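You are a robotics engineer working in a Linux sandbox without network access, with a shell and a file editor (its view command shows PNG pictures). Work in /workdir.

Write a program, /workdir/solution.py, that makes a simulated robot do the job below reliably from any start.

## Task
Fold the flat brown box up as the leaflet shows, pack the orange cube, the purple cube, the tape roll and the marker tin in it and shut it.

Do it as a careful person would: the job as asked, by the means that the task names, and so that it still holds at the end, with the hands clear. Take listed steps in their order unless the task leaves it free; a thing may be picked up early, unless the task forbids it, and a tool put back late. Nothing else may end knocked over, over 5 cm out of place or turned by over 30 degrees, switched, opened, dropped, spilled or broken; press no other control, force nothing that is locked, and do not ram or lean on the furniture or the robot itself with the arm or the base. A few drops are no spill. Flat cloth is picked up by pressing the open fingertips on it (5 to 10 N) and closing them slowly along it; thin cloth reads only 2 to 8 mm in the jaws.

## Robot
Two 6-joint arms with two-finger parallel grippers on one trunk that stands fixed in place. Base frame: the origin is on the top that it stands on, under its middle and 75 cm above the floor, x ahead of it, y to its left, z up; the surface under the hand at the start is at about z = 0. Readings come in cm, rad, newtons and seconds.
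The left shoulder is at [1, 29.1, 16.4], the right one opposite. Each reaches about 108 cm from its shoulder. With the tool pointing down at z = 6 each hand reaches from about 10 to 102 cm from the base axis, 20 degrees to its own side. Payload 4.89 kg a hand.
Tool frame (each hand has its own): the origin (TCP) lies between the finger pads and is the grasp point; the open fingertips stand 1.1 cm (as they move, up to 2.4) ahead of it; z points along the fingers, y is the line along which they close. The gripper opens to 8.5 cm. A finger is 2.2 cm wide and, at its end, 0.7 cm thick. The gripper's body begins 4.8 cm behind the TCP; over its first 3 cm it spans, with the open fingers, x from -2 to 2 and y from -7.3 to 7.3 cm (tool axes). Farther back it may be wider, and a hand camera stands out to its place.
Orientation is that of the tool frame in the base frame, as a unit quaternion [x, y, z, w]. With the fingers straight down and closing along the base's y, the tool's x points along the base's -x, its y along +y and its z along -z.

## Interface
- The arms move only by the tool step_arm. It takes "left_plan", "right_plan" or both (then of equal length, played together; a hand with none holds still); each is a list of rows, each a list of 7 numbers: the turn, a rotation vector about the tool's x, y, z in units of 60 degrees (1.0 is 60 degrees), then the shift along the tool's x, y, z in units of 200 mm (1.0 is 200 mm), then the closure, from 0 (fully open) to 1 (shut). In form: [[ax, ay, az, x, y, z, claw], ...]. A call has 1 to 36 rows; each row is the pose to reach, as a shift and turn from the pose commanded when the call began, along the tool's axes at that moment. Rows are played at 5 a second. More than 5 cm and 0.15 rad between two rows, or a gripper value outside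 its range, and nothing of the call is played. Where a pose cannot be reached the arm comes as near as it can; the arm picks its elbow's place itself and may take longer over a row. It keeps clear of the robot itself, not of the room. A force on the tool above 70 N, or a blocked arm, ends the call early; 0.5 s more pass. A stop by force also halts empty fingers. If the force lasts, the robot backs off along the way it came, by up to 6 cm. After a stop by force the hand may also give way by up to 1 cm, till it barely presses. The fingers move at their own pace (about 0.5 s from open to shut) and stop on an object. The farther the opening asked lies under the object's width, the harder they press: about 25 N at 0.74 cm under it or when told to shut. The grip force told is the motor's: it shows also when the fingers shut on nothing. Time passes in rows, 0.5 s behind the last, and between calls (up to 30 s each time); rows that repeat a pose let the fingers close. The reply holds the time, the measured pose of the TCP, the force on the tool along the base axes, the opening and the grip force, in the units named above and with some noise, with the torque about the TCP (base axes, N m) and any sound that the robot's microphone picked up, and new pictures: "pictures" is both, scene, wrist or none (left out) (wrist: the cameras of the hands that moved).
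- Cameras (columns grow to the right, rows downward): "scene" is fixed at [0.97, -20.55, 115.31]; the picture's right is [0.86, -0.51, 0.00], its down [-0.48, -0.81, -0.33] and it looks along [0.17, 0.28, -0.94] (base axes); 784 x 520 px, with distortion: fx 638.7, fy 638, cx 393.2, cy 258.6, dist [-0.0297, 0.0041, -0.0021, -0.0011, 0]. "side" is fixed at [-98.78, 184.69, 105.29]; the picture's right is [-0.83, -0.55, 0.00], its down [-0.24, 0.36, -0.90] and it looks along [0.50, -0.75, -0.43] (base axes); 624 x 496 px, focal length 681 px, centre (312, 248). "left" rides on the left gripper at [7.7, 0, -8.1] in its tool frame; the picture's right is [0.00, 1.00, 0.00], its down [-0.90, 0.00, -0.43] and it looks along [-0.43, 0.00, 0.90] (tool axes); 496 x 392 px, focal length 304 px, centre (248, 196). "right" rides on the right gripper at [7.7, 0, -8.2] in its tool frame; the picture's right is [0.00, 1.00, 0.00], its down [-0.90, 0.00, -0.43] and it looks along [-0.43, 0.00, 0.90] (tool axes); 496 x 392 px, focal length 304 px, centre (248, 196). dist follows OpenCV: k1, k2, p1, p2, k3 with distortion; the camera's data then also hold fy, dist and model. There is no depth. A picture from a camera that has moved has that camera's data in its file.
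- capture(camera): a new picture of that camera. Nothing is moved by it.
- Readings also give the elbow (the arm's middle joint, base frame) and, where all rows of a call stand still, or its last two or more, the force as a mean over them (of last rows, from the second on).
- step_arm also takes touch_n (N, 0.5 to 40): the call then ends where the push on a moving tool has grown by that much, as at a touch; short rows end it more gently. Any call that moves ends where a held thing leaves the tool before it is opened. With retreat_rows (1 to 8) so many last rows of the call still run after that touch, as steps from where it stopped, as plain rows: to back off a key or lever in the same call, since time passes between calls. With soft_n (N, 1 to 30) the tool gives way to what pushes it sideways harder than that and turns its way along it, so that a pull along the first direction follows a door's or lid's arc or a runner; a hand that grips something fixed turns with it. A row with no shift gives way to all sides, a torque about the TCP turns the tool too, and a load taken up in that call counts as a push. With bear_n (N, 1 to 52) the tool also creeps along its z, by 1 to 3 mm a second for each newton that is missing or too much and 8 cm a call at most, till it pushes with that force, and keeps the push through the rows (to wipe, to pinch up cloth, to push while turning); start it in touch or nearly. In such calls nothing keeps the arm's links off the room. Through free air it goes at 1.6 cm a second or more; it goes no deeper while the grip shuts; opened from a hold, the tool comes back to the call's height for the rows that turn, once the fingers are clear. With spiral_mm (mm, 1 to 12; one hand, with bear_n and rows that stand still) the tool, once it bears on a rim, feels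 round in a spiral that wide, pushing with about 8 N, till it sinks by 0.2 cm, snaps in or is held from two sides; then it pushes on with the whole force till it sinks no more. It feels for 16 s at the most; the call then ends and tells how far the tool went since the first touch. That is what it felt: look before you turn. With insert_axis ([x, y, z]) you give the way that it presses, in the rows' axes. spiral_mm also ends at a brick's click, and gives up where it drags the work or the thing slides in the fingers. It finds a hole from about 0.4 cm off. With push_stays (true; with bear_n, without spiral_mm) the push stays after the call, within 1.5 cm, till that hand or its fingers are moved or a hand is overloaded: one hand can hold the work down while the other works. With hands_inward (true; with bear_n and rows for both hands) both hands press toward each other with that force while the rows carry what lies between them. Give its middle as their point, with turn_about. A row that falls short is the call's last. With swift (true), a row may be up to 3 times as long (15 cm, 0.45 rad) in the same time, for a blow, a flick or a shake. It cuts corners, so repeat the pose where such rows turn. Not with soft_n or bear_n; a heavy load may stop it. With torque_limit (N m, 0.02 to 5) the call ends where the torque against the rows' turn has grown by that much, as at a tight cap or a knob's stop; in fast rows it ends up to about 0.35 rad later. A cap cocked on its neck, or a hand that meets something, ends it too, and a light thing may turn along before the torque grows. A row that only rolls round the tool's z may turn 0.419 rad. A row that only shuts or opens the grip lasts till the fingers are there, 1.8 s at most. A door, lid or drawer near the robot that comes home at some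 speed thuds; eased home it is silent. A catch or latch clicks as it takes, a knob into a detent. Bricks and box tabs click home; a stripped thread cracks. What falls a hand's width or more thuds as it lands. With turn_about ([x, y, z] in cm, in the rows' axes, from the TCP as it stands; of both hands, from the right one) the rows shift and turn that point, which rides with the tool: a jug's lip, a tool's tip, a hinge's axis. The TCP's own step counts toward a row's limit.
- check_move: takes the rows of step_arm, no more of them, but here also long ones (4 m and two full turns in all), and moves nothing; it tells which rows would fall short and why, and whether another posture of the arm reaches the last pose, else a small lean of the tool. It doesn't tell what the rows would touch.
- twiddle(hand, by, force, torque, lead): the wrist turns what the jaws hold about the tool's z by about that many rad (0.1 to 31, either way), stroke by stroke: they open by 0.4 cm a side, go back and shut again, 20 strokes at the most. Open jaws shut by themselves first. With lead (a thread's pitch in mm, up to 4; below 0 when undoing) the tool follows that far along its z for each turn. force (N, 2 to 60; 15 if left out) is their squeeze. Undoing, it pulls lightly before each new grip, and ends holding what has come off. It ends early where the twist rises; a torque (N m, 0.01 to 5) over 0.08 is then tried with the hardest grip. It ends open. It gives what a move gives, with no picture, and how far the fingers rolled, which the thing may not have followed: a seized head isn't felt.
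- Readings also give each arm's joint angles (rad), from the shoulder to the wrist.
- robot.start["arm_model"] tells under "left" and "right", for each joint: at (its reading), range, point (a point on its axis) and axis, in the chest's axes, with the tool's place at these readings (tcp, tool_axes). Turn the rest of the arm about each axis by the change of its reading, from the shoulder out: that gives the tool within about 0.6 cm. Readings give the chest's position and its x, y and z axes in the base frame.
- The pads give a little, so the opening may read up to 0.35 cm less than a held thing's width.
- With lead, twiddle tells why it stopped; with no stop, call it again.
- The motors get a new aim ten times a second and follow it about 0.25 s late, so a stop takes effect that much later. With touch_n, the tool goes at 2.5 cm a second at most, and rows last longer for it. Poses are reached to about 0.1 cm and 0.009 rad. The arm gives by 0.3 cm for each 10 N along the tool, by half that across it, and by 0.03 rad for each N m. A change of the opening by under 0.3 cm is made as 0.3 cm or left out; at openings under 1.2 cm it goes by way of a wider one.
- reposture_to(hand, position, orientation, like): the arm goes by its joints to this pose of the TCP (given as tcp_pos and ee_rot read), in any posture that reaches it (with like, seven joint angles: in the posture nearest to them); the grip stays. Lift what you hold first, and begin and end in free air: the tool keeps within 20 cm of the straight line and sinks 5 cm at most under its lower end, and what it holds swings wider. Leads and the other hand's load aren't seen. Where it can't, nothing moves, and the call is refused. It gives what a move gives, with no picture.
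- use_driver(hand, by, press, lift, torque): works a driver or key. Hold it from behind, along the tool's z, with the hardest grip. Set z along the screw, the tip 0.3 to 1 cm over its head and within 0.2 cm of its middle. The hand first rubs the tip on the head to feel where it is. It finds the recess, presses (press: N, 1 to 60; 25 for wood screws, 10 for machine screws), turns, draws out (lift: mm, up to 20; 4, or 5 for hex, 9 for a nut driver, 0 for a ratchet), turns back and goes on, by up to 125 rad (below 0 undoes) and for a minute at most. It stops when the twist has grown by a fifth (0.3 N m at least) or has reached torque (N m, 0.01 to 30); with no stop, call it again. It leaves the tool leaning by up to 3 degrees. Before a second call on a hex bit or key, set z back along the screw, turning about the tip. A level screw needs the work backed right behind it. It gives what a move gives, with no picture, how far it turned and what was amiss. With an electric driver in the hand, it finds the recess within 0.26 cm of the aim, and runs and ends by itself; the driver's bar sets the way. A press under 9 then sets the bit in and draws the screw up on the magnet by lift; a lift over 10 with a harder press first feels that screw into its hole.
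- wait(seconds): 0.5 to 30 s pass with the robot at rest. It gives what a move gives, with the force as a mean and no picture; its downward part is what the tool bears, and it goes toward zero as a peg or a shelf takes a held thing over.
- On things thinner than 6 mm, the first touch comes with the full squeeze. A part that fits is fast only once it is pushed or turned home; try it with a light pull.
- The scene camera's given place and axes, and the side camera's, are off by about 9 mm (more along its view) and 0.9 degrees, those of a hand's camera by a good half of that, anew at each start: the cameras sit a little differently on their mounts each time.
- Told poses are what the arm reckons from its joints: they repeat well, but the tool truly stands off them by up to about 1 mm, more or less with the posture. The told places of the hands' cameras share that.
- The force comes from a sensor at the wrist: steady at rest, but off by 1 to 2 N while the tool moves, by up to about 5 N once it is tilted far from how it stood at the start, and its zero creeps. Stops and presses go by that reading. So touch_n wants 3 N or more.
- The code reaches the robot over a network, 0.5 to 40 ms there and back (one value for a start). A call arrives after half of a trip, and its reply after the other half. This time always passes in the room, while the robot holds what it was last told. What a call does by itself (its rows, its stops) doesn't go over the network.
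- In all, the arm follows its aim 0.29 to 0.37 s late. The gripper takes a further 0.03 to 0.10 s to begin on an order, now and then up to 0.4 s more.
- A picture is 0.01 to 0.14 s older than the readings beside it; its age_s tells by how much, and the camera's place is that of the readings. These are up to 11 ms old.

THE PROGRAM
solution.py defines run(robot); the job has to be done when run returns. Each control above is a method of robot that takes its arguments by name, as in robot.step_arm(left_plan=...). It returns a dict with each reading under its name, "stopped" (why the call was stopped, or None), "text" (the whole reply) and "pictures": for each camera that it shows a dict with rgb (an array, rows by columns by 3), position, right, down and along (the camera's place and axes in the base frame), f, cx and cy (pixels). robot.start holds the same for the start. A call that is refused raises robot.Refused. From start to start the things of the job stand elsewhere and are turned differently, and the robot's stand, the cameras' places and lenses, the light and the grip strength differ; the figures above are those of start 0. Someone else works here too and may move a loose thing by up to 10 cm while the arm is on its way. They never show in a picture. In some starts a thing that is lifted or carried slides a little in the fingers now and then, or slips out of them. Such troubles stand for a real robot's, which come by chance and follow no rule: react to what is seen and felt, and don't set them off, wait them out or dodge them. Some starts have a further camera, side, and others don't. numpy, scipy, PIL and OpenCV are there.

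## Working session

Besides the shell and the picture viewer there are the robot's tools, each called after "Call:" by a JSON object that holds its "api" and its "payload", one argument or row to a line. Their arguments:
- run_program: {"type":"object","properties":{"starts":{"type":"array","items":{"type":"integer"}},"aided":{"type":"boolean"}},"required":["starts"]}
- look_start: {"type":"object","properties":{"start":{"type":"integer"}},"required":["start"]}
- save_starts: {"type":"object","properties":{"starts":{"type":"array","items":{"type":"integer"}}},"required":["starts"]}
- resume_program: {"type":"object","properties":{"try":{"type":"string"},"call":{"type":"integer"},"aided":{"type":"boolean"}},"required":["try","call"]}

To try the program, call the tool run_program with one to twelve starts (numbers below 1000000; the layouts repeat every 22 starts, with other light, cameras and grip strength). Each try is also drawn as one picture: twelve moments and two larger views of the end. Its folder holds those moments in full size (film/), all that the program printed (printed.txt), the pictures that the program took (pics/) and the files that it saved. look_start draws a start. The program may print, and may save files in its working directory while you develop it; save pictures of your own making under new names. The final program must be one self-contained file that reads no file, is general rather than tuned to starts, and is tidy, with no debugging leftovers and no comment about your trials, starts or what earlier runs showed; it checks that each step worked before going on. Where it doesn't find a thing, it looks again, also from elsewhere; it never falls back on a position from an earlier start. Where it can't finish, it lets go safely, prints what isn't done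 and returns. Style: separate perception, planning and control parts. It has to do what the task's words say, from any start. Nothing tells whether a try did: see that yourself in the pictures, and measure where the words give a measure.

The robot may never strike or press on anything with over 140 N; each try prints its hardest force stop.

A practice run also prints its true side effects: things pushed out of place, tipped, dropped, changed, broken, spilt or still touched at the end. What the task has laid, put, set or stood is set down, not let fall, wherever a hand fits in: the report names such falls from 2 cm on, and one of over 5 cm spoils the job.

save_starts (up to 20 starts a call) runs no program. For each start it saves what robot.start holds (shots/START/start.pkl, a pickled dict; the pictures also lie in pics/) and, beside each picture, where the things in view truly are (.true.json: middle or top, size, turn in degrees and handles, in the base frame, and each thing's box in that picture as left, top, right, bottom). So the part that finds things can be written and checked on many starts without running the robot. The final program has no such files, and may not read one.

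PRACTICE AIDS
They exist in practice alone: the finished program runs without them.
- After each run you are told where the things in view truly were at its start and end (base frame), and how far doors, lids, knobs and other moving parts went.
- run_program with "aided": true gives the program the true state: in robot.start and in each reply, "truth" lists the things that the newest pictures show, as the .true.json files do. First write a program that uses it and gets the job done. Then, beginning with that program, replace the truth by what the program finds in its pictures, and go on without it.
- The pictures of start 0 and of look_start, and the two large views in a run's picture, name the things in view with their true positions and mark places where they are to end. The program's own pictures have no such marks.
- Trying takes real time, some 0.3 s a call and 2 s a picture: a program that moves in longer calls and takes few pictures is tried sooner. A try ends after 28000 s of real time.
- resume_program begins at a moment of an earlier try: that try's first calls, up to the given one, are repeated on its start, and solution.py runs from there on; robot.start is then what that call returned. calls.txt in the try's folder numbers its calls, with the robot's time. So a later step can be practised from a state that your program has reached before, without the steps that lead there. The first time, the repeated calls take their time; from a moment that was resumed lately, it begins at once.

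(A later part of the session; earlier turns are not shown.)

```bash
cd /workdir && cat src/40_strokes.py
```

```text
# ======================================================================================
# Planning: the strokes that fold the box, in the box's frame
# ======================================================================================
# A role is one hand's share in a stroke: alternative rows of key poses, each with its room toward
# the box and its cost. A helper's `beside` names the worker's key poses that it has to keep clear of.
# A role that `presses` needs the table under its last pose. A variant's `errand` holds the balls of an arm
# that is busy elsewhere on the table, and that the box must leave room for.
Role = namedtuple("Role", "poses claw rooms costs beside presses", defaults=[False])
Variant = namedtuple("Variant", "offset work helps hands errand", defaults=[HANDS, None])
Stroke = namedtuple("Stroke", "name variants points tall")
Flap = namedtuple("Flap", "crease outward length offsets pins")  # pins: along the crease and behind it

SIGN = {"right": 1.0, "left": -1.0}
FLAPS = {"right side": Flap(9.4 * X, X, 5.0, (0, -5, 5), [(0, 16), (-5, 16), (5, 16)]),
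         "left side": Flap(-9.4 * X, -X, 5.0, (0, -5, 5), [(0, 16), (-5, 16), (5, 16)]),
         "inner": Flap(-15.2 * Y, -Y, 5.15, (0,), [(0, 18.5), (0, 22)]),
         "flap": Flap(33.7 * Y, Y, 4.0, (0, -5, 5), [(0, 15), (-6, 15), (6, 15), (-6, 11), (6, 11)])}
# Card springs back by about 0.4.
PEAKS = {"side": 152, "ear": 145, "inner": 115, "flap": 112, "wing": 155, "slack wing": 144}
HELD = {"back": 47, "lid": 28, "flap": 172}  # the creases while a hand holds the lid
LET_GO = {"back": 43, "lid": 23, "flap": 104}
LID_PANELS = ("lid", "flap", "right wing", "left wing")
WALL_CLAW = claw_for(3.4)
FINGER = 0.63  # from the tool's axis to the outer face of the shut fingers
RIM_Y, RIM_Z = -9.55, 5.3
FLOOR_PINS = [(0, -3, CARD), (0, -5.5, CARD), (-5, -4, CARD), (5, -4, CARD)]
SLOTS = np.array([(x, y, CARD) for y in (-3.6, 3.8) for x in (-3.8, 3.8)])
RIDING_WIDTH = 6.4
LID_GRIP = 14.8  # how far from its crease the fingertips hold the lid
# Taking the lid: its slope, the fingertip's depth under its edge, the wrist's lean, and the fingers' opening.
SQUEEZING = [(120, 0.8, 25, 3.0), (108, 0.8, 12, 3.0), (98, 1.0, 0, 3.0), (92, 1.5, 0, 2.8), (90, 2.1, 0, 2.4),
             (90, 2.9, 0, 1.6), (90, 18.7 - LID_GRIP, 0, 1.1), (89.7, 18.7 - LID_GRIP, 0, 1.0)]


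def orientations(facings, leans=(), towards=(), cost=1.0):
    """Orientations with their costs."""
    tilts = [(0, 0)] + list(product(leans, towards))
    return [(upright(facing, lean, toward), cost * lean / 20) for lean, toward in tilts for facing in facings]


PIN_TURNS = orientations(range(0, 360, 45), (12, 24), range(0, 360, 45), 0.5)


def make_role(rows, claw=1.0, beside=None, shapes=(), touching=()):
    """A role from pairs of key poses and cost. Those that would hit the box in one of `shapes` are left out."""
    poses, costs = np.array([poses for poses, _ in rows]), np.array([cost for _, cost in rows])
    blocks = [block for angles in shapes for name, block in raised_blocks(angles).items() if name not in touching]
    gaps = (blocks_distance(gripper_balls(poses, claw), blocks) - RADII[GRIPPER]).min(-1)
    rooms = gaps.min(-1) + 1.2
    free = (rooms > 0) & (gaps[:, 0] > 0.3)
    return Role(poses[free], claw, rooms[free], costs[free], beside)


def tips_at(points, R, claw=1.0):
    return [at_tip(point, R, claw) for point in points]


def pin_role(points, shapes, beside, touching=(), turns=PIN_TURNS):
    """Pressing on the box with the shut fingers."""
    rows = [(tips_at([np.add(p, 7 * Z), p], R), cost) for p in points for R, cost in turns]
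    return make_role(rows, 1.0, beside, shapes, touching)._replace(presses=True)


def tall_blocks(shapes):
    return [(T, half) for angles in shapes for T, half in raised_blocks(angles).values() if T[2, 3] > 7.0]


def make_stroke(name, variants, shapes, sway=(np.eye(4),)):
    """`shapes` are the crease angles that the box goes through, `sway` the ways it may shift meanwhile."""
    points = np.concatenate([apply(T, box_points(angles)) for angles in shapes for T in sway])
    return Stroke(name, variants, points, tall_blocks(shapes))


def flap_point(flap, offset, out, z):
    """The place `out` beyond a flap's crease and `offset` along it."""
    return flap.crease + np.cross(Z, flap.outward) * offset + flap.outward * out + Z * z


def pressing_point(flap, offset, deg):
    """Where the shut fingertips hold a flap folded by this angle."""
    reach, (cos, sin, _) = flap.length - 1.0, heading(deg)
    return flap_point(flap, offset, reach * cos + CARD / 2 * sin + FINGER, reach * sin + CARD / 2 * (1 - cos))


def flap_stroke(name, angles):
    """Lifts a flat flap by its edge and folds it over. The inner wall then draws the front wall up."""
    flap, peak = FLAPS[name], PEAKS[name.split()[-1]]
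    along = np.degrees(np.arctan2(*flap.outward[1::-1])) + np.array([90, -90])
    shapes = [{**angles, name: deg} for deg in (0, 15, 60, 100, peak)]
    shapes += [{**angles, "front": deg} for deg in (15, 45, 90) if name == "inner"]
    variants = []
    for offset in flap.offsets:
        tips = [flap_point(flap, offset, flap.length + 1.5, z) for z in (8, 0)] + [pressing_point(flap, offset, peak)]
        tips += [flap_point(flap, offset, 3.0, flap.length + 4.0)] + [(0, -11, 13), (0, -9.9, 8)] * (name == "inner")
        work = make_role([(tips_at(tips, R), cost + abs(offset) / 20) for R, cost in orientations(along, (10,), along, 2)])
        pins = [flap_point(flap, at, -back, CARD) for at, back in flap.pins if at == offset or name == "flap"]
        variants.append(Variant(offset, work, [pin_role(pins, shapes, range(len(tips)))]))
    return make_stroke(name, variants, shapes)


def ear_signs(name):
    return SIGN[name.split()[0]], 1.0 if "back" in name else -1.0


def ear_path(name, angles, R, count):
    """The fingertips' way round an ear's crease, from outside the side wall."""
    (sx, sy), radius, peak = ear_signs(name), 4.6, PEAKS["ear"]
    crease_x = 9.4 + 3.0 * heading(angles[PANELS[name].parent])[0]
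    normal = heading(peak) * [sx, sy, 0]
    half = 1.1 * abs(normal @ R[:, 0]) + FINGER * abs(normal @ R[:, 1]) + CARD / 2 + 2.2 * max(normal @ R[:, 2], 0)
    sweep = np.radians(np.linspace(-35, peak - np.degrees(np.arcsin(half / radius)), count))
    return np.column_stack([sx * (crease_x - radius * np.sin(sweep)), sy * (9.55 + radius * np.cos(sweep)),
                            np.full(count, 2.0)])


def ear_stroke(name, angles):
    """Sweeps an ear inward. The wrist may only lean outward: fingers that overhang the ear would jam it."""
    sx, sy = ear_signs(name)
    shapes = [{**angles, name: deg} for deg in (0, 45, 90)]
    rows, outward = [], np.degrees(np.arctan2(sy, sx))
    for R, cost in orientations(range(0, 360, 45), (9, 20), outward + np.array([-45, 0, 45]), 2):
        tips = ear_path(name, angles, R, 3)
        rows.append((tips_at([tips[0] + 7 * Z, *tips, tips[1] + 6 * Z], R), cost))
    pins = [(x * sx, y * sy, CARD) for x, y in [(-5, 0), (0, -5), (5, -5), (-5, -5)]]
    return make_stroke(name, [Variant(0, make_role(rows), [pin_role(pins, shapes, range(5))])], shapes)


def roll_stroke(name, angles):
    """Rolls the inner wall over the ears and pinches it, while the other hand presses its tabs home."""
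    shapes = [angles, {**angles, "front": 90, "inner": 30}]
    variants = []
    for x in (5, -5):
        tips = [(x, -19, 12), (x, -17, 7.5), (x, -6.8, 5.8), (x, RIM_Y, 2.0)]
        work = make_role([(tips_at(tips, R), cost) for R, cost in orientations((0, 180), (10,), (0, 180), 2)], 0.6)
        pin = pin_role([(-0.6 * x, 5, CARD), (-x, 3, CARD)], shapes, (0, 2, 3))
        press = pin_role([(-1.2 * x, RIM_Y, RIM_Z)], (), (3,), turns=orientations(range(0, 360, 45), (10,), (0, 180), 2))
        variants.append(Variant(x, work, [pin, press]))
    return make_stroke(name, variants, shapes)


def stands_up(angles):
    return angles["back"] > 10


def behind_lid(angles, deg, depth):
    """A point just behind the lid, `depth` under its far edge, with the lid pushed from rest to this slope.
    A back wall that has been raised before takes its share of the turn."""
    back = angles["back"] + 0.45 * (deg - slope(angles)) * stands_up(angles)
    below = np.interp(deg, [75, 90], [0, 1]) * (heading(deg)[0] * Y + (heading(deg)[1] - 1) * Z) + Z
    edge = apply(panel_frame("lid", {"back": back, "lid": deg - back}), [0, 33.7, CARD / 2])
    return edge + 0.2 * Y - depth * below


def slope(angles):
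    """The lid's angle against the table."""
    return angles["back"] + angles["lid"]


def riding_pose(R, point, lean, width=RIDING_WIDTH):
    """The pose with the inner edge of the rear fingertip at a point and the wrist leaning back."""
    R, rear = turn(-X, lean) @ R, np.sign(R[1, 1])
    return at_tip(point + 0.35 * rear * R[:, 1], R, claw_for(width), rear)


def swing(angles):
    """The slope that the lid needs before the fingers can close over its flap."""
    return 120 if angles["flap"] < 85 else 92


def riding_way(angles):
    """The rear fingertip's places, and the leans, that swing the lid up."""
    start, end = slope(angles), swing(angles)
    degs, lifted = np.linspace(start, end, int(abs(end - start)) // 4 + 2), max(start, 40)
    first = np.interp(start, [0, 8, 30], [0.1, 1.0, 1.8])
    depths = np.interp(degs, [lifted, (lifted + end) / 2, end], [first, 1.2, 0.8])
    return np.array([behind_lid(angles, *both) for both in zip(degs, depths)]), np.interp(degs, [end - 40, end], [10, 25])


def squeezing_poses(R, x, angles):
    """The poses in which the fingers close over the flap of the lid that they have swung up."""
    return [riding_pose(R, behind_lid(angles, min(deg, swing(angles)), depth) + x * X, lean, width)
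            for deg, depth, lean, width in SQUEEZING]


def holding_pose(R, x, angles, lean):
    """The pose of a hand that took the upright lid with orientation R, `x` from its middle."""
    return at_tip(apply(panel_frame("lid", angles), [x, 15 + LID_GRIP, CARD]), turn(-X, lean) @ R)


def raising_pose(R, x, back, squeeze=0.0):
    """The hand leans against the lid's crease, which would otherwise give in place of the back wall's.
    The weaker its grip, the more it has to."""
    angles = {"back": back, "lid": 90 - back + np.interp(back, [0, 50, 82], [0, 2, 4])}
    return holding_pose(R, x, angles, np.interp(back, [30, 82], [0, np.interp(squeeze, [13, 32], [20, 14])]))


def lid_stroke(name, angles):
    """Swings the lid up, takes hold of it and stands the back wall up by it. A lid that has to be taken
    once more is taken in a way that lets the other hand fold the named wing on the spot."""
    slopes = [deg for deg in (10, 45, 105, 120) if slope(angles) < deg <= swing(angles)]
    shapes = [angles, {**angles, **HELD}] + [{**angles, "back": back, "lid": 90 - back} for back in (0, 90)]
    shapes += [{**angles, "lid": deg - angles["back"]} for deg in slopes]
    (points, leans), variants = riding_way(angles), []
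    keys = [(points[0] + [0, 3, 8], leans[0]), (points[0] + [0, 3, 0.5], leans[0])]
    keys += [(points[i], leans[i]) for i in (len(points) // 2, -1)]
    helps = [pin_role(FLOOR_PINS, shapes, (0, 3, 4, 5, 6, 7))]
    if stands_up(angles):
        helps.append(wing_role(name, {**angles, **HELD}))
    for x in (0, -2, 2):
        rows = [([riding_pose(R, point + x * X, lean) for point, lean in keys] + [squeezing_poses(R, x, angles)[2]]
                 + [raising_pose(R, x, 0), raising_pose(R, x, 82), holding_pose(R, x, HELD, 90 - slope(HELD))], cost + abs(x) / 3)
                for R, cost in orientations((0, 180), (10, 20), (0, 180), 0.6)]
        variants.append(Variant(x, make_role(rows, 0.5), helps))
    return make_stroke(name, variants, shapes)


FINGER_CORNERS = np.array([(x, side * y, z) for x in (-1.1, 1.1) for side in (-1, 1)
                           for y, z in ((FINGER, 0), (1.2, -0.7), (1.2, -1.6))])
HELD_AXES = turn(-X, 90 - slope(HELD))  # from the upright lid to the held one
HELD_GRIP = apply(panel_frame("lid", HELD), [0, 15 + LID_GRIP, CARD])


def wing_point(sign, R, deg):
    """Where the shut fingertips hold a wing of the held lid at an angle.
    Their inner corner bears on it far from its crease, where the push twists the lid least."""
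    along, normal = heading(-deg) * [sign, 1, 0], heading(90 - deg) * [sign, 1, 0]
    corners = FINGER_CORNERS @ R.T @ HELD_AXES
    bearing = np.exp(-corners @ (normal + np.interp(deg, [30, 90], [0.5, 0]) * along) / 0.2)
    reach = np.interp(deg, [45, 80, 115, 140], [3.3, 2.5, 2.5, 3.0]) - bearing @ (corners @ along) / bearing.sum()
    offset = [8.85 * sign, 0.15, -0.3] + reach * along + (CARD / 2 - (corners @ normal).min()) * normal
    return HELD_GRIP + HELD_AXES @ offset


def wing_role(name, angles):
    sign = SIGN[name.split()[0]]
    turns = orientations(range(0, 360, 45), (15, 30, 45), [270 + sign * deg for deg in (0, 40, 80, 110)], 0.4)
    turns = [(HELD_AXES @ R, cost) for R, cost in turns]
    paths = [([wing_point(sign, R, deg) for deg in (-25, 30, 90, PEAKS["wing"])], R, cost) for R, cost in turns]
    rows = [(tips_at([tips[0] + 6 * Z, *tips], R), cost) for tips, R, cost in paths]
    return make_role(rows, 1.0, (-1,), [angles], (name,))


def wing_stroke(name, angles, holder, hold):
    """Folds a wing while the other hand holds the lid in the pose `hold`. The box sways meanwhile."""
    variant = Variant(0, make_role([([hold], 0.0)]), [wing_role(name, angles)], (holder,))
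    return make_stroke(name, [variant], [angles, {**angles, **LET_GO}], [hinge(HELD_GRIP, Z, deg) for deg in (-4, 4)])


def grasp_poses(name, places, facings, lean):
    """Poses above and at a good in these places. The wrist leans about the line on which the fingers close."""
    good, (cos, sin, _) = GOODS[name], heading(abs(lean))
    depth = (good.height / 2 - 0.35 - 1.1 * sin) / cos
    turns = [upright(facing, lean, facing) for facing in facings]
    poses = np.array([at_tip(place + good.height / 2 * Z + depth * R[:, 2], R, claw_for(good.width))
                      for place in places for R in turns])
    return np.stack([shifted(poses, 9 * Z), poses], 1)


def pack_stroke(scene, name):
    """Sets a good down in the box. A variant's offset is the pair of poses in which its hand takes the good up."""
    good, lying, variants = GOODS[name], scene.goods[name], []
    around = replace(scene, goods={key: T for key, T in scene.goods.items() if key != name})
    slots = [slot for slot in SLOTS if goods_distance(slot, scene.packed) > good.radius + 0.5]
    for hand, lean in product(HANDS, (0, 12, -12, 22, -22)):
        picks = grasp_poses(name, [lying[:3, 3]], yaw_of(lying) + np.arange(0, 360, good.period), lean)
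        rooms, balls = arm_room(around, hand, picks, claw_for(good.width + 2.5))
        rooms, beside_box = rooms.min(1), np.nan_to_num((scene.box_distance(balls) - BULK).min((1, 2)))
        best = np.argmax(np.minimum(rooms, AMPLE) + np.clip(beside_box, -1, 1) - 99 * (rooms <= 0))
< truncated lines 269-373 >
...ip(rows, rooms, balls))[:6]:
        cost, helps, leeway = work.costs[row], [], 0.0
        for role, help_rows, help_rooms, help_balls in helpers:
            if room - cost <= bound:
                break
            apart = np.min([ball_gaps(help_balls, GUARD, keys[key], GUARD).min(1) for key in role.beside], 0)
            both = np.minimum(apart, help_rooms)
            j = np.argmax(both - role.costs[help_rows] + 0.02 * np.minimum(apart, 8))
            room, leeway = min(room, both[j]), max(leeway, role.costs[help_rows[j]])
            helps.append(role.poses[help_rows[j]])
        if len(helps) == len(helpers) and room - cost - leeway > bound:
            best = Plan(room - cost - leeway, room, stroke, hand, variant.offset, work.poses[row], helps)
            bound = best.score
    return best


def plan_stroke(scene, stroke, bound=-3.0):
    """The best choice of hands and poses for a stroke with the box where it lies; None if none beats `bound`."""
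    best = None
    for variant in stroke.variants:
        if variant.errand is not None and (scene.box_distance(variant.errand) - BULK).min() < 0.3:
            continue
        for hand in variant.hands:
            best = plan_variant(scene, stroke, variant, hand, best.score if best else bound) or best
    return best


# ======================================================================================
# Planning: where the box has to lie, and how it gets there
# ======================================================================================
class Table:
    """The room around the box at every place of a lattice, and the cheapest ways there from where it lies.
    `holding` names a hand that has to come along, and its pose on the box."""
    XS, YS, YAWS = np.arange(6.0, 47), np.arange(-32.0, 35), np.arange(-100.0, 101, 5)
    CELL, RIM, LEVELS = 0.5, 45.0, (0.0, 2 * CARD, 6.0)

    def __init__(self, scene, holding=None):
        xs, ys = (np.arange(a[0] - self.RIM, a[-1] + self.RIM, self.CELL) for a in (self.XS, self.YS))
        ground = np.stack([*np.meshgrid(xs, ys, indexing="ij"), np.full((len(xs), len(ys)), 0.5)], -1)
        self.scene, self.holding, self.corner, self.points = scene, holding, ground[0, 0, :2], box_points(scene.angles)
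        tray = [] if scene.tray is None else [(scene.tray, np.array([*TRAY_SIZE / 2, 9]))]
        low = np.minimum(scene.furniture_distance(ground), blocks_distance(ground, tray)) - 0.5
        feet = rod_distance(ground, footprints(10.2 if self.points[:, 2].max() > 2 else 8.0))
        high = scene.furniture_distance(ground + self.LEVELS[2] * Z) - 0.5
        self.maps = np.array([low, np.minimum(low, feet), np.minimum(high, feet)], np.float32)

    def maps_for(self, points):
        """Pairs of distance map and points. High card passes over the tray. Flat card may lie under the robot's
        feet, as it does at the start, but the middle of the floor has to stay clear of them."""
        points = np.concatenate([points, ring(4.0, 1.0, 12)])
        levels = np.digitize(points[:, 2], self.LEVELS[1:])
        return [(distances, np.unique((points[levels == k, :2] / self.CELL).round(), axis=0) * self.CELL)
                for k, distances in enumerate(self.maps)]

    def holder_room(self, places):
        if self.holding is None:
            return np.full(len(places), 99.0)
        (hand, hold), tall = self.holding, tall_blocks([self.scene.angles])
        return np.concatenate([arm_room(self.scene, hand, part @ hold, 1.0, [(part @ T, half) for T, half in tall])[0] - 0.7
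                               for part in np.array_split(places, len(places) // 2000 + 1)])

    def room_at(self, places, points):
        rooms = []
        for distances, part in self.maps_for(points):
            cells = (apply_all(places, np.column_stack([part, 0 * part[:, 0]]))[..., :2] - self.corner) / self.CELL
            rooms.append(ndimage.map_coordinates(distances, np.moveaxis(cells, -1, 0), order=1, mode="nearest")
                         .min(-1, initial=99.0))
        return np.minimum.reduce([*rooms, self.holder_room(places)])

    def room_all_over(self, points):
        rooms = np.full((len(self.XS), len(self.YS), len(self.YAWS)), 99.0, np.float32)
        for (distances, part), (k, yaw) in product(self.maps_for(points), enumerate(self.YAWS)):
            room = rooms[..., k].copy()
            for i, j in ((part @ turn(Z, yaw)[:2, :2].T + self.RIM) / self.CELL).round().astype(int):
                np.minimum(room, distances[i::2, j::2][:len(self.XS), :len(self.YS)], out=room)
            rooms[..., k] = room
        return rooms

    def place(self, node):
        return planar(self.XS[node[0]], self.YS[node[1]], self.YAWS[node[2]])

    def explore(self):
        """Finds the effort of sliding the box to each place. Narrow passages count many times over."""
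        rooms, box = self.room_all_over(self.points), self.scene.box
        if self.holding is not None:
            rooms[rooms > -2] = np.minimum(rooms[rooms > -2], self.holder_room(np.array([*map(self.place, np.argwhere(rooms > -2))])))
        here = tuple(np.abs(axis - value).argmin() for axis, value in
                     zip((self.XS, self.YS, self.YAWS), (*box[:2, 3], yaw_of(box))))
        toll = np.where(rooms >= min(-0.7, rooms[here] - 0.4), 1 + np.maximum(2 - rooms, 0) ** 4, np.inf)
        number, links = np.arange(rooms.size).reshape(rooms.shape), []
        for step in list(product((1, 0, -1), repeat=3))[:13]:
            a, b = (tuple(slice(max(-s * way, 0), n - max(s * way, 0)) for s, n in zip(step, rooms.shape)) for way in (1, -1))
            length = np.linalg.norm(np.multiply(step, (1, 1, 1.3))) * (toll[a] + toll[b]) / 2
            free = np.isfinite(length)
            links.append((length[free], number[a][free], number[b][free]))
        lengths, starts, ends = map(np.concatenate, zip(*links))
        graph = sparse.csr_matrix((lengths, (starts, ends)), (rooms.size,) * 2)
        effort, self.before = dijkstra(graph, False, number[here], return_predecessors=True)
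        self.effort = effort.reshape(rooms.shape)

    def best_place(self, stroke, samples=150):
        """The reachable place where a stroke has most room for little effort: its node and the plan there."""
        rooms, rng = self.room_all_over(stroke.points), np.random.default_rng(0)
        penalty = 0.5 * np.maximum(2.0 - rooms, 0) + 0.01 * self.effort + 0.1 * np.maximum(12 - self.XS, 0)[:, None, None]
        penalty[rooms < 0.3] = np.inf
        nodes = np.argwhere(np.isfinite(penalty))
        nodes = nodes[rng.permutation(len(nodes))[:samples]]
        found, tried = [(-6.0, None, None)], set()

        def consider(node, bound):
            node = tuple(np.clip(node, 0, np.array(rooms.shape) - 1))
            if node not in tried and bound + penalty[node] < AMPLE:
                tried.add(node)
                plan = plan_stroke(replace(self.scene, box=self.place(node)), stroke, bound + penalty[node])
                if plan and plan.score - penalty[node] > found[-1][0]:
                    found.append((plan.score - penalty[node], node, plan))
                    found.sort(key=lambda entry: -entry[0])

        for node in sorted(map(tuple, nodes), key=lambda node: penalty[node]):
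            consider(node, found[0][0] - 0.7 * (found[0][0] < 1.0))
        for spread in np.linspace(3.0, 0.7, samples if len(found) > 1 else 0):
            node = found[rng.integers(min(len(found) - 1, int(spread + 0.5)))][1]
            consider(node + rng.normal(0, spread, 3).round().astype(int), found[0][0] + 0.05)
        return found[0]

    def best_of(self, strokes):
        """The best place for the first of some strokes that has a good one, or else for any."""
        best = (-9.0, None, None)
        for stroke in strokes:
            best = max(best, self.best_place(stroke), key=lambda entry: entry[0])
            if best[0] > 1.0:
                break
        if best[2] is None or best[2].room < 0.5:
            best = max([best, self.best_place(strokes[0], 700)], key=lambda entry: entry[0])
        if best[2] is None or best[2].room < 0:
            raise Failed(f"there is no place with room for the {strokes[0].name}")
        return best

    def way_to(self, node):
        """Places, about 1 cm apart, from where the box lies to a node, straight wherever that is no tighter."""
        numbers = [np.ravel_multi_index(node, self.effort.shape)]
        while self.before[numbers[-1]] >= 0:
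            numbers.append(self.before[numbers[-1]])
        stops = [self.scene.box] + [self.place(np.unravel_index(n, self.effort.shape)) for n in numbers[-2::-1] or numbers]
        rooms, way, i = np.minimum(self.room_at(np.array(stops), self.points), 2.0), [stops[0]], 0
        while i < len(stops) - 1:
            for j in range(len(stops) - 1, i, -1):
                distance, angle = gap(stops[i], stops[j])
                line = np.array([blend(stops[i], stops[j], s) for s in np.linspace(0, 1, int(distance + 15 * angle) + 2)])
                needed = np.interp(np.linspace(i, j, len(line)), range(len(rooms)), rooms) - 0.4
                if j == i + 1 or (self.room_at(line, self.points) >= needed).all():
                    way, i = way + list(line[1:]), j
                    break
        return np.array(way)


def choose_slack_wing(scene):
    """The wing on whose side the hands will have most room to shut the box."""
    def merit(name):
        angles = {**scene.angles, **LET_GO, **dict.fromkeys(WINGS, FIRM_WING), name: SLACK_WING}
        table = Table(replace(scene, angles=angles, goods={}))
        table.explore()
        return table.best_place(shut_stroke("shut", angles), 400)[0]

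    return max(WINGS, key=merit)


def sliding_role(angles):
    """The grips by which the box can be slid: a pinch on a standing wall, or open fingers on the flat blank."""
    walls = [((9.4 * s, y), 90) for side, s in SIGN.items() if angles[side + " side"] > 55 for y in (-4, 0, 4)]
    walls += [((x, RIM_Y), 0) for x in (-4, 0, 4) if angles["rim"] > 70]
    rows = [(tips_at([(*spot, 10), (*spot, 2.8)], R), cost + 0.8 * (along == 0)) for spot, along in walls
            for R, cost in orientations((along, along + 180), (12, 24), (along, along + 180))]
    if rows:
        return make_role(rows, WALL_CLAW, None, [angles], [name for name in PANELS if name not in LID_PANELS])
    return make_role([(tips_at([(x, y, 7), (x, y, CARD)], R, 0.0), np.hypot(x, y - 7) / 8) for x in (-4, 0, 4)
                      for y in (-3, 2, 7, 12, 17) for R, _ in orientations(range(0, 360, 45))], 0.0)


def plan_slide(scene, way):
    """The hand and grip that take the box farthest along a way: the hand, its key poses, and how many places."""
    role, tall, best = sliding_role(scene.angles), tall_blocks([scene.angles]), (-99.0, None, None, 0)
    for hand in HANDS:
        alive, rooms, last = np.arange(len(role.poses)), np.minimum(role.rooms, AMPLE), None
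        for count, place in enumerate(way, 1):
            poses = place @ role.poses[alive]
            room = arm_room(scene, hand, poses, role.claw, [(place @ T, half) for T, half in tall])[0].min(1)
            roll = joints_for(hand, poses[:, 1])[:, 5]
            good = (room > 0.5) & (np.abs(roll - (roll if last is None else last)) < 1)
            alive, rooms, last = alive[good], np.minimum(rooms, room)[good], roll[good]
            if not len(alive):
                break
            scores = 0.25 * count + 2.0 * (count == len(way)) + rooms - role.costs[alive]
            if count > 1 and scores.max() > best[0]:
                best = (scores.max(), hand, role.poses[alive[scores.argmax()]], count)
    return best[1:] + (role.claw,)


# ======================================================================================
# Planning: where to look from
# ======================================================================================
CAMERA = np.array([7.7, 0, -8.1])
SIGHT = unit([-0.26, 0, 0.97])  # the middle of what the fingers leave free of the picture


def stands_out(eyes, points, angles):
    """Which points have no part of the box, in this shape, before or behind them as seen from each eye."""
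    covered = False
    for name, panel in PANELS.items():
        T = np.linalg.inv(panel_frame(name, angles) @ pose(CARD / 2 * Z))
        start, end = apply(T, eyes)[:, None], apply(T, points)
        hit = (start + (end - start) * start[..., 2:] / (start - end)[..., 2:])[..., :2]
        covered |= ((hit > panel.outline.min(0) - 0.3) & (hit < panel.outline.max(0) + 0.3)).all(-1)
    return ~covered


def telltale_area(box, eyes, shows, shapes):
    """The area by which the outlines of two shapes of the box differ as seen from each eye."""
    eyes, area = apply(np.linalg.inv(box), eyes), 0.0
    for (angles, others), (name, panel) in product((shapes, shapes[::-1]), PANELS.items()):
        frame, middle = panel_frame(name, angles), panel.outline.mean(0)
        if not np.allclose(frame, panel_frame(name, others), atol=0.1):
            points = apply(frame, edge_points(middle + 0.7 * (panel.outline - middle), 2.5, CARD / 2))
            facing = np.abs(unit(points - eyes[:, None]) @ frame[:3, 2])
            telling = stands_out(eyes, points, others) & shows(apply(box, points))
            area += np.ptp(panel.outline, axis=0).prod() * (facing * telling).mean(1)
    return area


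def plan_views(scene, hand, q, claw, neighbour, points, distances, shapes):
    """Poses from which a hand's camera sees the points and can tell the first of some shapes of the box
    from the others. They come best first, each with its merit."""
    turns = np.array([upright(facing, lean, facing + toward) for facing in range(0, 360, 30)
                      for lean, toward in ((0, 0), (15, 0), (18, 90), (18, 180), (18, 270))])
    middle = (points.min(0) + points.max(0)) / 2
    poses = np.array([pose(middle - R @ (CAMERA + distance * SIGHT), R) for R in turns for distance in distances])
    goals = joints_for(hand, poses)
    free = clearance(scene, hand, goals, claw, neighbour) > 2.0
    poses, goals = poses[free], goals[free]
    eyes, own = poses[:, :3, 3] + poses[:, :3, :3] @ CAMERA, balls_of(hand, goals, claw)

    def shows(points):
        rays = (points - eyes[:, None]) @ poses[:, :3, :3] @ turn(Y, -25.5)
        framed = (np.abs(rays[..., 0]) < 0.6 * rays[..., 2]) & (np.abs(rays[..., 1]) < 0.77 * rays[..., 2])
        return framed & ~hidden_by(eyes, points, own, RADII + 0.3) & ~hidden_by(eyes, points, neighbour, RADII + 0.8)

    telling = 1.0
    for shape in shapes[1:]:
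        telling = np.minimum(telling, 0.4 + telltale_area(scene.box, eyes, shows, (shapes[0], shape)) / 12)
    merit = telling * shows(points).mean(1) - 0.05 * np.linalg.norm(goals - q, axis=1)
    merit -= 0.004 * np.linalg.norm(eyes - middle, axis=1)
    return [(merit[i], hand, poses[i]) for i in np.argsort(-merit)]
```

```bash
cd /workdir && sed -n 266,376p src/40_strokes.py
```

```text
        rooms, balls = arm_room(around, hand, picks, claw_for(good.width + 2.5))
        rooms, beside_box = rooms.min(1), np.nan_to_num((scene.box_distance(balls) - BULK).min((1, 2)))
        best = np.argmax(np.minimum(rooms, AMPLE) + np.clip(beside_box, -1, 1) - 99 * (rooms <= 0))
        if rooms[best] > 0 and slots:
            rows = [(keys, abs(lean) / 5 / good.height) for keys in grasp_poses(name, slots, range(0, 360, 15), lean)]
            role = make_role(rows, claw_for(good.width + 1.2), None, [scene.angles])
            beside = (goods_distance(gripper_balls(role.poses, role.claw), scene.packed) - RADII[GRIPPER]).min((1, 2))
            role = role._replace(rooms=np.minimum(np.minimum(role.rooms, beside + 0.8), rooms[best] + 0.5))
            variants.append(Variant(picks[best], role, [], (hand,), balls[best]))
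    return make_stroke(name, variants, [scene.angles])


# The lid stays shut only if a wing rubs on its side wall, but such a wing would land on that wall. So one wing is
# left slack, and while one finger pushes the lid, the hand rolls until the other finger presses that wing in.
# Stages: the back wall's and the lid's angle, how far above the lid's crease the finger pushes, and the hand's roll.
# The back wall has to stand before the wings come over its ears, so it is first pushed upright by itself.
STANDING = [(60, 30, -1.0, 0), (75, 15, -1.0, 0), (90, 0, -1.0, 0)]
TUCKING = [(68, 22, -1.0, 0), (46, 40, -1.0, 0), (50, 35, 1.3, 0), (73, 36, 3.2, 0), (78, 38, 3.5, 0), (78, 38, 3.5, 58),
           (90, 44, 4.5, 58), (90, 52, 5.2, 55), (90, 58, 5.8, 0)]
SHUTTING = [TUCKING[-1], (90, 66, 6.5, 0), (90, 80, 13, 0), (90, 91, 14, 0)]
STRADDLING_CLAW = claw_for(4.6)
FIRM_WING, SLACK_WING = 88, 77  # the angles that they are left at


def shutting_pose(R, x, back, lid, reach, roll):
    """The pose with the inner fingertip on the lid's outside, `x` from its middle and `reach` from its crease."""
    frame, side = panel_frame("lid", {"back": back, "lid": lid}), np.sign(x)
    R = R @ turn(Z, side * roll)
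    corner = R[:, :2] @ (np.tanh(8 * R[:, :2].T @ -frame[:3, 2]) * [1.1, 0.35])
    corner[0] = R[0, :2] @ [1.1, -0.35 * side]  # the corner that it rolls on must not drag the box sideways
    T = at_tip(apply(frame, [x, 15.0 + reach, 0]) + corner, R, STRADDLING_CLAW, -side)
    return shifted(T, max(0.8 - apply(T, [0, side * 3.0, tip_ahead(STRADDLING_CLAW)])[2], 0) * Z)


def shutting_way(R, x, stages):
    return np.array([shutting_pose(R, x, *stage) for a, b in zip(stages, stages[1:]) for stage in np.linspace(a, b, 5)])


def standing_way(R, x, angles):
    """The hand's way down behind the lid, level from there to its crease, and on till the back wall stands."""
    back, edge = min(angles["back"], 60), apply(panel_frame("lid", angles), [0, 33.7, 0])
    pushed = shutting_way(R, x, [(back, 90 - back, -1.0, 0), *STANDING])
    behind = shifted(pushed[0], max(edge[1] + 4.5 - pushed[0, 1, 3], 4.0) * Y)
    return np.array([shifted(behind, 9 * Z), behind, *pushed])


def shut_stroke(name, angles):
    """Pushes the lid over from behind, on the side of its slack wing. The other hand presses on the front wall
    until that wing is in, and then stands before it as a fence."""
    shapes = [angles] + [{**angles, "back": back, "lid": lid} for back, lid in ((62, 33), (90, 50), (90, 62), (90, 76), (90, 90))]
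    side = SIGN[min(WINGS, key=angles.get).split()[0]]
    x, rows = 6.0 * side, []
    for lean, outward in ((21, 45), (26, 35), (26, 55)):
        R = upright(90, lean, 90 - side * outward)
        poses = [*standing_way(R, x, angles)[[0, 1, 2, -1]], *(shutting_pose(R, x, *stage) for stage in [*TUCKING[-4:], SHUTTING[-1]])]
        rows.append((poses, (lean - 21) / 20))
    pin = pin_role([(share * x, RIM_Y, RIM_Z) for share in (1, 0.3, -0.5)], shapes[:4], range(8), ["front", "rim", "inner", *EARS])
    fence = [(tips_at([(x, -13.0, 9), (x, -9.95 - (FINGER_CORNERS @ R[1]).max(), 2.5)], R), cost)
             for R, cost in orientations(range(0, 360, 45), (15, 28), (225, 270, 315), 0.3)]
    variant = Variant(x, make_role(rows, STRADDLING_CLAW), [pin, make_role(fence, 1.0, (7, 8), shapes[2:])])
    return make_stroke(name, [variant], shapes)._replace(tall=tall_blocks(shapes[1:]))


# ======================================================================================
# Planning: which hand does what
# ======================================================================================
Plan = namedtuple("Plan", "score room stroke hand offset work helps")
AMPLE = 3.0  # more room than this is no gain


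def arm_room(scene, hand, poses, claw, tall=()):
    """The room around an arm in these poses, and its balls. `tall` are blocks that its links must miss."""
    q = joints_for(hand, poses)
    balls = balls_of(hand, q, claw)
    room = np.minimum.reduce([own_clearance(hand, q, balls),
                              (scene.furniture_distance(balls[..., 3:, :]) - RADII[3:]).min(-1),
                              (blocks_distance(balls[..., ~GRIPPER, :], tall) - BULK[~GRIPPER]).min(-1)])
    return np.nan_to_num(room, nan=-99.0), balls


def role_options(scene, role, hand, tall, bound):
    """The rows of a role that score over `bound` with the box where it lies: numbers, rooms, the arm's balls."""
    poses = scene.box @ role.poses
    q = joints_for(hand, poses)
    with np.errstate(invalid="ignore"):
        usable = np.abs(np.diff(q, axis=1)).max((1, 2), initial=0.0) < 2.5
    usable &= np.isfinite(q).all((1, 2)) & (np.minimum(role.rooms, AMPLE) - role.costs > bound)
    if role.presses:
        usable &= poses[:, -1, 0, 3] > TABLE_REAR
    rows, rooms = np.flatnonzero(usable), np.minimum(role.rooms, AMPLE)[usable]
    for key in np.roll(range(poses.shape[1]), -1):
        if len(rows):
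            rooms = np.minimum(rooms, arm_room(scene, hand, poses[rows, key], role.claw, tall)[0])
            good = rooms - role.costs[rows] > bound
            rows, rooms = rows[good], rooms[good]
    order = np.argsort(role.costs[rows] - rooms, kind="stable")
    return rows[order], rooms[order], balls_of(hand, q[rows[order]], role.claw)


def plan_variant(scene, stroke, variant, hand, bound):
    tall, work, best = [(scene.box @ T, half) for T, half in stroke.tall], variant.work, None
    rows, rooms, balls = role_options(scene, work, hand, tall, bound)
    helpers = []
    for role in variant.helps if len(rows) else ():
        helpers.append((role, *role_options(scene, role, other(hand), tall, bound)))
        if not len(helpers[-1][1]):
            return None
    for row, room, keys in list(zip(rows, rooms, balls))[:6]:
        cost, helps, leeway = work.costs[row], [], 0.0
        for role, help_rows, help_rooms, help_balls in helpers:
            if room - cost <= bound:
```

```bash
cd /workdir && cat src/50_control.py src/55_eyes.py src/70_job.py
```

```text
# ======================================================================================
# Control
# ======================================================================================
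CEILING = 17.0  # goods are carried under this height where that can be done


class Arms:
    """Moves the hands by poses in the base frame and keeps track of what they were told."""
    MAX_ROWS = 36

    def __init__(self, robot):
        self.robot, self.reply = robot, robot.start
        self.aim = {hand: self.pose(hand) for hand in HANDS}
        self.claw = {hand: round(claw_for(self.width(hand)), 1) for hand in HANDS}
        self.pressing = {hand: 0.0 for hand in HANDS}
        self.carrying = {hand: False for hand in HANDS}
        self.clicks = 0

    def note(self, reply):
        self.reply, self.clicks = reply, self.clicks + str(reply.get("heard")).count("click")

    def pose(self, hand):
        return pose(self.reply[hand + "_tcp_pos"], Rotation.from_quat(self.reply[hand + "_ee_rot"]).as_matrix())

    def joints(self, hand):
        return np.delete(self.reply[hand + "_joint angles"], 2)

    def force(self, hand):
        return np.array(self.reply[hand + "_contact_force"])

    def width(self, hand):
        return self.reply[hand + "_grip_width"]

    def tip(self, hand):
        return apply(self.pose(hand), [0, 0, tip_ahead(self.claw[hand])])

    def balls(self, hand):
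        return balls_of(hand, self.joints(hand), claw_for(self.width(hand)))

    def squeeze(self, hand):
        return self.reply[hand + "_gripper_force"]

    def encode(self, hand, rows):
        moves = np.linalg.inv(self.aim[hand]) @ np.array([T for T, _ in rows])
        turns = Rotation.from_matrix(moves[:, :3, :3]).as_rotvec() / (np.pi / 3)
        return np.column_stack([turns, moves[:, :3, 3] / 20, [claw for _, claw in rows]]).tolist()

    def play(self, hand, rows, partner=(), **options):
        """Plays rows of (pose, claw), with as many `partner` rows for the other hand if they are given.
        Returns whether a touch that was asked for ended them."""
        hitches = 0
        while rows:
            turned = [gap(self.aim[hand], T)[1] > 2.8 for T, _ in rows[:self.MAX_ROWS]] + [True]
            part = rows[:turned.index(True)]
            plans = {hand + "_plan": self.encode(hand, part)}
            if partner:
                plans[other(hand) + "_plan"] = self.encode(other(hand), partner[-len(rows):][:len(part)])
            try:
                self.note(self.robot.step_arm(**plans, **options))
            except self.robot.Refused as refusal:
                raise Failed(f"a move was refused ({refusal})") from None
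            stopped = self.reply["stopped"] or "out of reach" * ("out of reach" in self.reply["text"])
            if stopped and "as much as was asked" not in stopped: print("STOP", stopped, self.joints("left"), self.joints("right"))
            row = re.search(r"row (\d+)", stopped)
            done = min(int(row[1]), len(part)) if row else len(part)
            self.aim[hand], self.claw[hand] = part[done - 1]
            if partner:
                self.aim[other(hand)] = partner[done - 1 - len(rows)][0]
            self.pressing[hand], rows = options.get("bear_n", 0.0), rows[done:]
            if not stopped:
                continue
            self.aim[hand], hitches = self.pose(hand), hitches + 1
            if "as much as was asked" in stopped or ("touch_n" in options and "passed its limit" in stopped):
                return True
            if stopped == "out of reach":
                raise FellShort(f"the {hand} hand did not reach its pose")
            if "left the tool" not in stopped or self.carrying[hand] or hitches > 8:
                raise Failed(f"the {hand} hand's move ended early ({stopped})")
            rows, partner = self.bridge(self.aim[hand], self.claw[hand], *part[done - 1], 2.0) + rows, ()
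        return False

    @staticmethod
    def bridge(start, start_claw, goal, claw, step):
        """The rows of a straight line, at most `step` cm each."""
        distance, angle = gap(start, goal)
        count = int(max(distance / step, angle / min(0.13, 0.06 * step + 0.02))) + 1
        return [(blend(start, goal, k / count), float(start_claw + (claw - start_claw) * k / count))
                for k in range(1, count + 1)]

    def follow(self, hand, poses, claw=None, step=4.0, settle=0, **options):
        """Goes through poses in straight lines and stands for `settle` rows."""
        rows = [(self.aim[hand], self.claw[hand])]
        for target in zip(poses, np.broadcast_to(self.claw[hand] if claw is None else claw, len(poses))):
            rows += self.bridge(*rows[-1], *target, step)
        return self.play(hand, rows[1:] + rows[-1:] * settle, **options)

    def shift(self, hand, by, **options):
        return self.follow(hand, [shifted(self.aim[hand], by)], **options)

    def feel(self, hand, by, force=4.0, step=0.12):
        """Moves slowly until the hand touches something; returns whether it did."""
        return self.shift(hand, by, step=step, touch_n=force)

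    def grip(self, hand, claw):
        self.play(hand, [(self.aim[hand], claw)] * 3)

    def wait(self, seconds):
        self.note(self.robot.wait(seconds=seconds))

    def press(self, hand, force):
        """Bears straight down on what is under the fingertips and keeps doing so while the other hand works.
        As the arm gives it also pushes sideways, so it then yields to that side."""
        options = dict(bear_n=force, push_stays=True, insert_axis=(-Z @ self.aim[hand][:3, :3]).tolist())
        self.play(hand, [(self.aim[hand], self.claw[hand])] * 10, **options)
        f0=self.force(hand); p0=self.pose(hand)[:3,3]
        self.play(hand, [(shifted(self.aim[hand], 0.02 * self.force(hand) * [1, 1, 0]), self.claw[hand])] * 4, **options)
        print('   press',f0,self.force(hand),self.pose(hand)[:3,3]-p0)
        self.aim[hand] = self.pose(hand)

    def withdraw(self, hand, by):
        """Moves off from a contact, then takes the measured pose as the aim."""
        sunk = -0.035 * self.pressing[hand] * Z
        self.aim[hand] = shifted(self.aim[hand], sunk)
        with suppress(FellShort):
            self.shift(hand, np.asarray(by) - sunk, step=2.0)
        self.aim[hand] = self.pose(hand)

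    def travel(self, scene, hand, goal, claw):
        """Takes a hand through free space to a pose, or to joint angles. Returns False if no way is free."""
        start, neighbour = self.joints(hand), self.balls(other(hand))
        end = goal if goal.ndim == 1 else joints_for(hand, goal)
        claws = {claw_for(self.width(hand))} if self.carrying[hand] else {self.claw[hand], claw}
        room_at = lambda q: np.min([clearance(scene, hand, q, c, neighbour) for c in claws], axis=0)
        low_room_at = lambda q: np.minimum(room_at(q), CEILING - tcp_for(hand, q)[..., 2, 3])
        rules = [(low_room_at, 2.0)] * self.carrying[hand] + [(room_at, 2.3), (room_at, 1.2)]
        way = next(filter(None, (find_route(rule, start, end, margin) for rule, margin in rules if rule(end) > 0)), None)
        if way is None:
            return False
        dense = tcp_for(hand, np.concatenate([joint_line(a, b, 0.008) for a, b in zip(way, way[1:])]))
        self.aim[hand] = last = self.pose(hand)
        rows = []
        for k, T in enumerate(dense):
            distance, angle = gap(last, T)
            if distance > 3.0 or angle > 0.11 or k == len(dense) - 1:
                rows.append((T, claw))
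                last = T
        try:
            self.play(hand, rows + rows[-1:])
        except FellShort:
            return False
        self.aim[hand] = self.pose(hand)
        return True


# ======================================================================================
# Perception: keeping the scene up to date
# ======================================================================================
CARRIED = np.concatenate([ring(3.0, z, 8) for z in (-1.0, 3.0)])
TRAY_SOLID = np.concatenate([ring(TRAY_SIZE / 2, z, 24, True) for z in (0, 3.8)])


class Eyes:
    """Takes pictures with the hands' cameras and enters what they show into the scene."""

    def __init__(self, robot, arms, scene):
        self.robot, self.arms, self.scene = robot, arms, scene
        self.mounts, self.neutral = dict.fromkeys(HANDS, np.eye(4)), dict.fromkeys(HANDS)

    def look(self, hand):
        picture = self.robot.capture(camera=hand)["pictures"][hand]
        sight = Sight(hand, picture, self.mounts[hand], [self.arms.balls(each) for each in HANDS], self.neutral[hand])
        sight.hidden |= sight.shadow([apply(self.arms.pose(each), CARRIED) for each in HANDS if self.arms.carrying[each]])
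        self.neutral[hand] = sight.neutral
        return sight

    def find_furniture(self, sights):
        """Finds the leaflet, the flat blank, the tray and the clutter; returns whether all were found.
        The blank's known outline also shows how the cameras truly sit on their mounts."""
        scene = self.scene
        leaflet = find_pattern(sights, "leaflet", planar(44, 0, 0), (27, 48, 60), (1.5, 1.5, 5))
        outlines = [card_outline(sight, leaflet) for sight in sights]
        fit = max((fit_box(outlines, box, scene.angles, {}, loose_mounts=True)
                   for box in box_candidates(outlines, scene.angles, planar(25, 0, 0), (26, 50, 180), 4)), key=lambda fit: fit.overlap)
        print('   survey fit', round(fit.agreement, 2), round(fit.overlap, 2), fit.length)
        if leaflet is None or fit.agreement < 0.85 or fit.length < 200:
            return False
        self.mounts = {hand: self.mounts[hand] @ fit.mounts[hand] for hand in HANDS}
        for sight in sights:
            sight.pose = sight.pose @ fit.mounts[sight.hand]
        scene.box, scene.leaflet = fit.box, find_pattern(sights, "leaflet", leaflet, (2, 2, 5), (1, 1, 2.5))
        scene.tray = find_pattern(sights, "tray", planar(28, 0, 0), (30, 85, 90), (2, 2, 9))
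        if scene.leaflet is None or scene.tray is None:
            return False
        scene.clutter = find_clutter(sights, [apply(leaflet, LEAFLET_SOLID), apply(scene.tray, TRAY_SOLID)]
                                     + [apply(scene.box, slab) for slab in SLABS.values()])
        return True

    def find_box(self, sights, outcomes, spans):
        """Finds where the box lies, within `spans` of where it was, and which outcome, a set of crease angles, it
        shows. The lid, and creases that are far from that outcome, are entered as they are seen.
        Returns whether the box was found."""
        scene, outlines = self.scene, [card_outline(sight, self.scene.leaflet) for sight in sights]
        watched = {name: 25.0 for outcome in outcomes for name in outcome if name != "rim"}
        shapes = [{**scene.angles, **outcome} for outcome in outcomes or [{}]]
        sound = lambda fit: fit.agreement > 0.75 and fit.overlap > 0.8 and fit.length > 35

        def best_fit(boxes):
            fits = [(fit_box(outlines, box, angles, {**slack(angles), **watched}), angles) for box in boxes for angles in shapes]
            return max(fits, key=lambda both: both[0].overlap - 0.0005 * departure(both[0].angles, both[1]))

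        fit, angles = best_fit([scene.box])
        if not sound(fit) or fit.agreement < 0.85:
            fit, angles = best_fit([scene.box, *box_candidates(outlines, shapes[0], scene.box, spans, 3)])
        print('   fit', round(fit.agreement, 2), round(fit.overlap, 2), fit.length, {n: round(fit.angles[n]) for n in watched})
        if sound(fit):
            as_seen = [name for name in watched if name in ("back", "lid") or abs(fit.angles[name] - angles[name]) > 11]
            scene.angles.update(angles, **{name: fit.angles[name] for name in as_seen})
            scene.box = fit_box(outlines, fit.box, scene.angles, slack(scene.angles)).box
        return sound(fit)

    def confirm_box(self, hands):
        """Refines the box's place from close by; returns False if it is not where it was thought to be."""
        scene = self.scene
        outlines = [card_outline(self.look(hand), scene.leaflet) for hand in hands]
        fit = fit_box(outlines, scene.box, scene.angles, slack(scene.angles), sway=0.2)
        distance, angle = gap(scene.box, fit.box)
        print('   confirm', round(fit.agreement, 2), round(fit.overlap, 2), fit.length, round(distance, 2), round(np.degrees(angle), 1))
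        if fit.length < 12:
            return fit.overlap > 0.6
        if fit.agreement < 0.6 or distance + 15 * angle > 1.5:
            return False
        scene.box = fit.box
        return True

    def find_good(self, sights, name, near, span):
        """Looks for a good within `span` of a pose; returns whether it is there."""
        scene, turns = self.scene, 45 * (GOODS[name].period == 90)
        near, found = shifted(near, (GOODS_LEVEL - near[2, 3]) * Z), None
        for look in (look for look in PATTERNS if look.startswith(name) and found is None):
            found = find_pattern(sights, look, near, (span, span, turns), (0.6, 0.6, 10))
        if found is not None:
            scene.forget(name)
            inside = np.linalg.inv(scene.box) @ found
            if np.abs(inside[:2, 3]).max() < 9:
                scene.packed[name] = inside
            else:
                scene.goods[name], scene.clutter = found, scene.clutter.cleared(found[:3, 3], GOODS[name].width / 2 + 2.2)
        return found is not None


def slack(angles):
    """How far the creases that bear a raised panel may be off their reckoned angles."""
    return {name: 4.0 for name, panel in PANELS.items() if name != "rim" and (angles[name] or "ear" in name and angles[panel.parent])}


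def departure(angles, expected):
    return max(abs(angles[name] - expected[name]) for name in PANELS)




# ======================================================================================
# The job
# ======================================================================================
# Two rounds of survey poses for the left hand: x, y, the camera's side, and the wrist's lean toward the robot.
SURVEYS = [[(30, 25, 0, 0), (38, 30, 180, 10), (28, 48, 90, 0), (26, 62, 90, 0), (30, 60, 0, 0), (24, 22, 270, 0)],
           [(30, 15, 45, 0), (34, 18, 180, 15), (36, 35, 0, 0), (40, 55, 180, 5), (22, 72, 0, 0), (30, 45, 270, 0)]]
SURVEY_HEIGHT = 42.0

# For each stroke, the crease angles that it should leave, then those that it leaves when it goes wrong halfway.
OUTCOMES = {**{name: [{name: 84}] for name in SIDES + EARS},
            "inner": [{"front": 47, "rim": 2, "inner": 23}, {"front": 0, "rim": 2, "inner": 65}],
            "roll": [{"front": 90, "rim": 90, "inner": 90}, {"front": 60, "rim": 30, "inner": 70}],
            "flap": [{"flap": 60}],
            **{name: [LET_GO, {"back": 0, "lid": 50}] for name in WINGS},
            "shut": [{"back": 90, "lid": 90}, {"back": 70, "lid": 50}]}


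class Job(Folder, Packer):
    """The steps of the job, each checked and repeated if it did not work."""

    def survey(self):
        """Looks over the table and finds the things of the job."""
        arms, scene, eyes = self.arms, self.scene, self.eyes
        for hand in HANDS:
            arms.shift(hand, (SURVEY_HEIGHT + 2 - arms.pose(hand)[2, 3]) * Z)
        for spots in SURVEYS:
            sights = []
            for hand, (x, y, facing, lean) in product(HANDS, spots):
                side = -MIRROR[hand]
                if arms.travel(scene, hand, pose((x, side * y, SURVEY_HEIGHT), upright(side * facing, lean, 180)), 0.0):
                    sights.append(eyes.look(hand))
            if eyes.find_furniture(sights):
                break
        else:
            raise Failed("the flat box, its leaflet and the tray were not all found")
        unseen = [name for name in GOODS if not eyes.find_good(sights, name, scene.tray, 16)]
        for name in unseen:
            self.search(name, scene.tray)
        blank = apply(scene.box, box_points(scene.angles)[::4])
        for hand, again in product(HANDS, (False, True)):
            with suppress(Failed):
                sights.append(eyes.look(self.view(blank, (34, 40), [hand], again)))
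        if not eyes.find_furniture(sights):
            self.inspect()

    def work(self, todo, stroke_for, act, claw=1.0):
        """Makes strokes, and looks at what each did, until `todo` names none."""
        angles, trouble = self.scene.angles, "it does not stay folded"
        for _ in range(len(todo()) + 3):
            if not todo():
                break
            before, name = dict(angles), todo()[0]
            try:
                plan = self.take_up(lambda: [stroke_for(each, angles) for each in todo()], claw)
                name = plan.stroke.name
                act(plan)
            except Failed as error:
                trouble = error
                print('RETRY', error)
                self.back_off()
            outcomes = OUTCOMES[name]
            self.inspect(*outcomes, *[{key: before[key] for key in outcome} for outcome in outcomes[:1]])
        if todo():
            raise Failed(f"{todo()[0]}: {trouble}")

    def fold_body(self):
        self.work(lambda: self.unfolded(SIDES), flap_stroke, lambda plan: self.fold_flap(plan, 6.0))
        self.work(lambda: self.unfolded(EARS), ear_stroke, self.fold_ear)
        self.work(lambda: ["inner"] * len(self.unfolded(["front"], 30)), flap_stroke, self.raise_front)
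        self.work(lambda: ["roll"] * bool(self.unfolded(["front", "rim"], 80)), roll_stroke, self.roll_inner)

    def fold_lid(self):
        self.work(lambda: self.unfolded(["flap"], 40), flap_stroke, lambda plan: self.fold_flap(plan, 3.0))
        self.scene.slack_wing = choose_slack_wing(self.scene)
        print('slack', self.scene.slack_wing)
        self.work(lambda: self.unfolded(WINGS), lid_stroke, self.fold_back_and_wings, claw_for(RIDING_WIDTH))

    def pack(self):
        scene = self.scene
        for _ in range(12):
            if not scene.goods:
                self.count_goods()
            if not scene.goods:
                break
            name = next(name for name in GOODS if name in scene.goods)
            near = scene.goods[name]
            try:
                plan = self.make_room(lambda: [pack_stroke(scene, name)])
                print('pack', name, plan.hand, round(plan.room, 1), round(plan.score, 1), 't', round(self.arms.reply['time_s']))
                self.take(plan)
                self.put(plan)
            except Failed as error:
                print('RETRY', error)
                near = next((self.arms.pose(hand) for hand in HANDS if self.arms.carrying[hand]), near)
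                self.back_off()
                self.search(name, planar(*near[:2, 3], 0))
        if len(scene.packed) < len(GOODS):
            raise Failed("not in the box: " + ", ".join(name for name in GOODS if name not in scene.packed))

    def close(self):
        self.work(lambda: ["shut"] * bool(self.unfolded(["back"], 75) or slope(self.scene.angles) < 172), shut_stroke, self.shut, STRADDLING_CLAW)


def run(robot):
    arms, scene = Arms(robot), Scene()
    job = Job(arms, scene, Eyes(robot, arms, scene))
    steps = [("find the things", job.survey), ("fold the box's walls", job.fold_body), ("fold its lid", job.fold_lid),
             ("pack the goods", job.pack), ("shut the box", job.close)]
    for done, (_, step) in enumerate(steps):
        try:
            step()
        except Failed as error:
            with suppress(Failed):
                job.back_off()
            print(f"Stopped, because {error}. Not done:", "; ".join(name for name, _ in steps[done:]))
            return
    print("The box is folded, packed and shut.")
```

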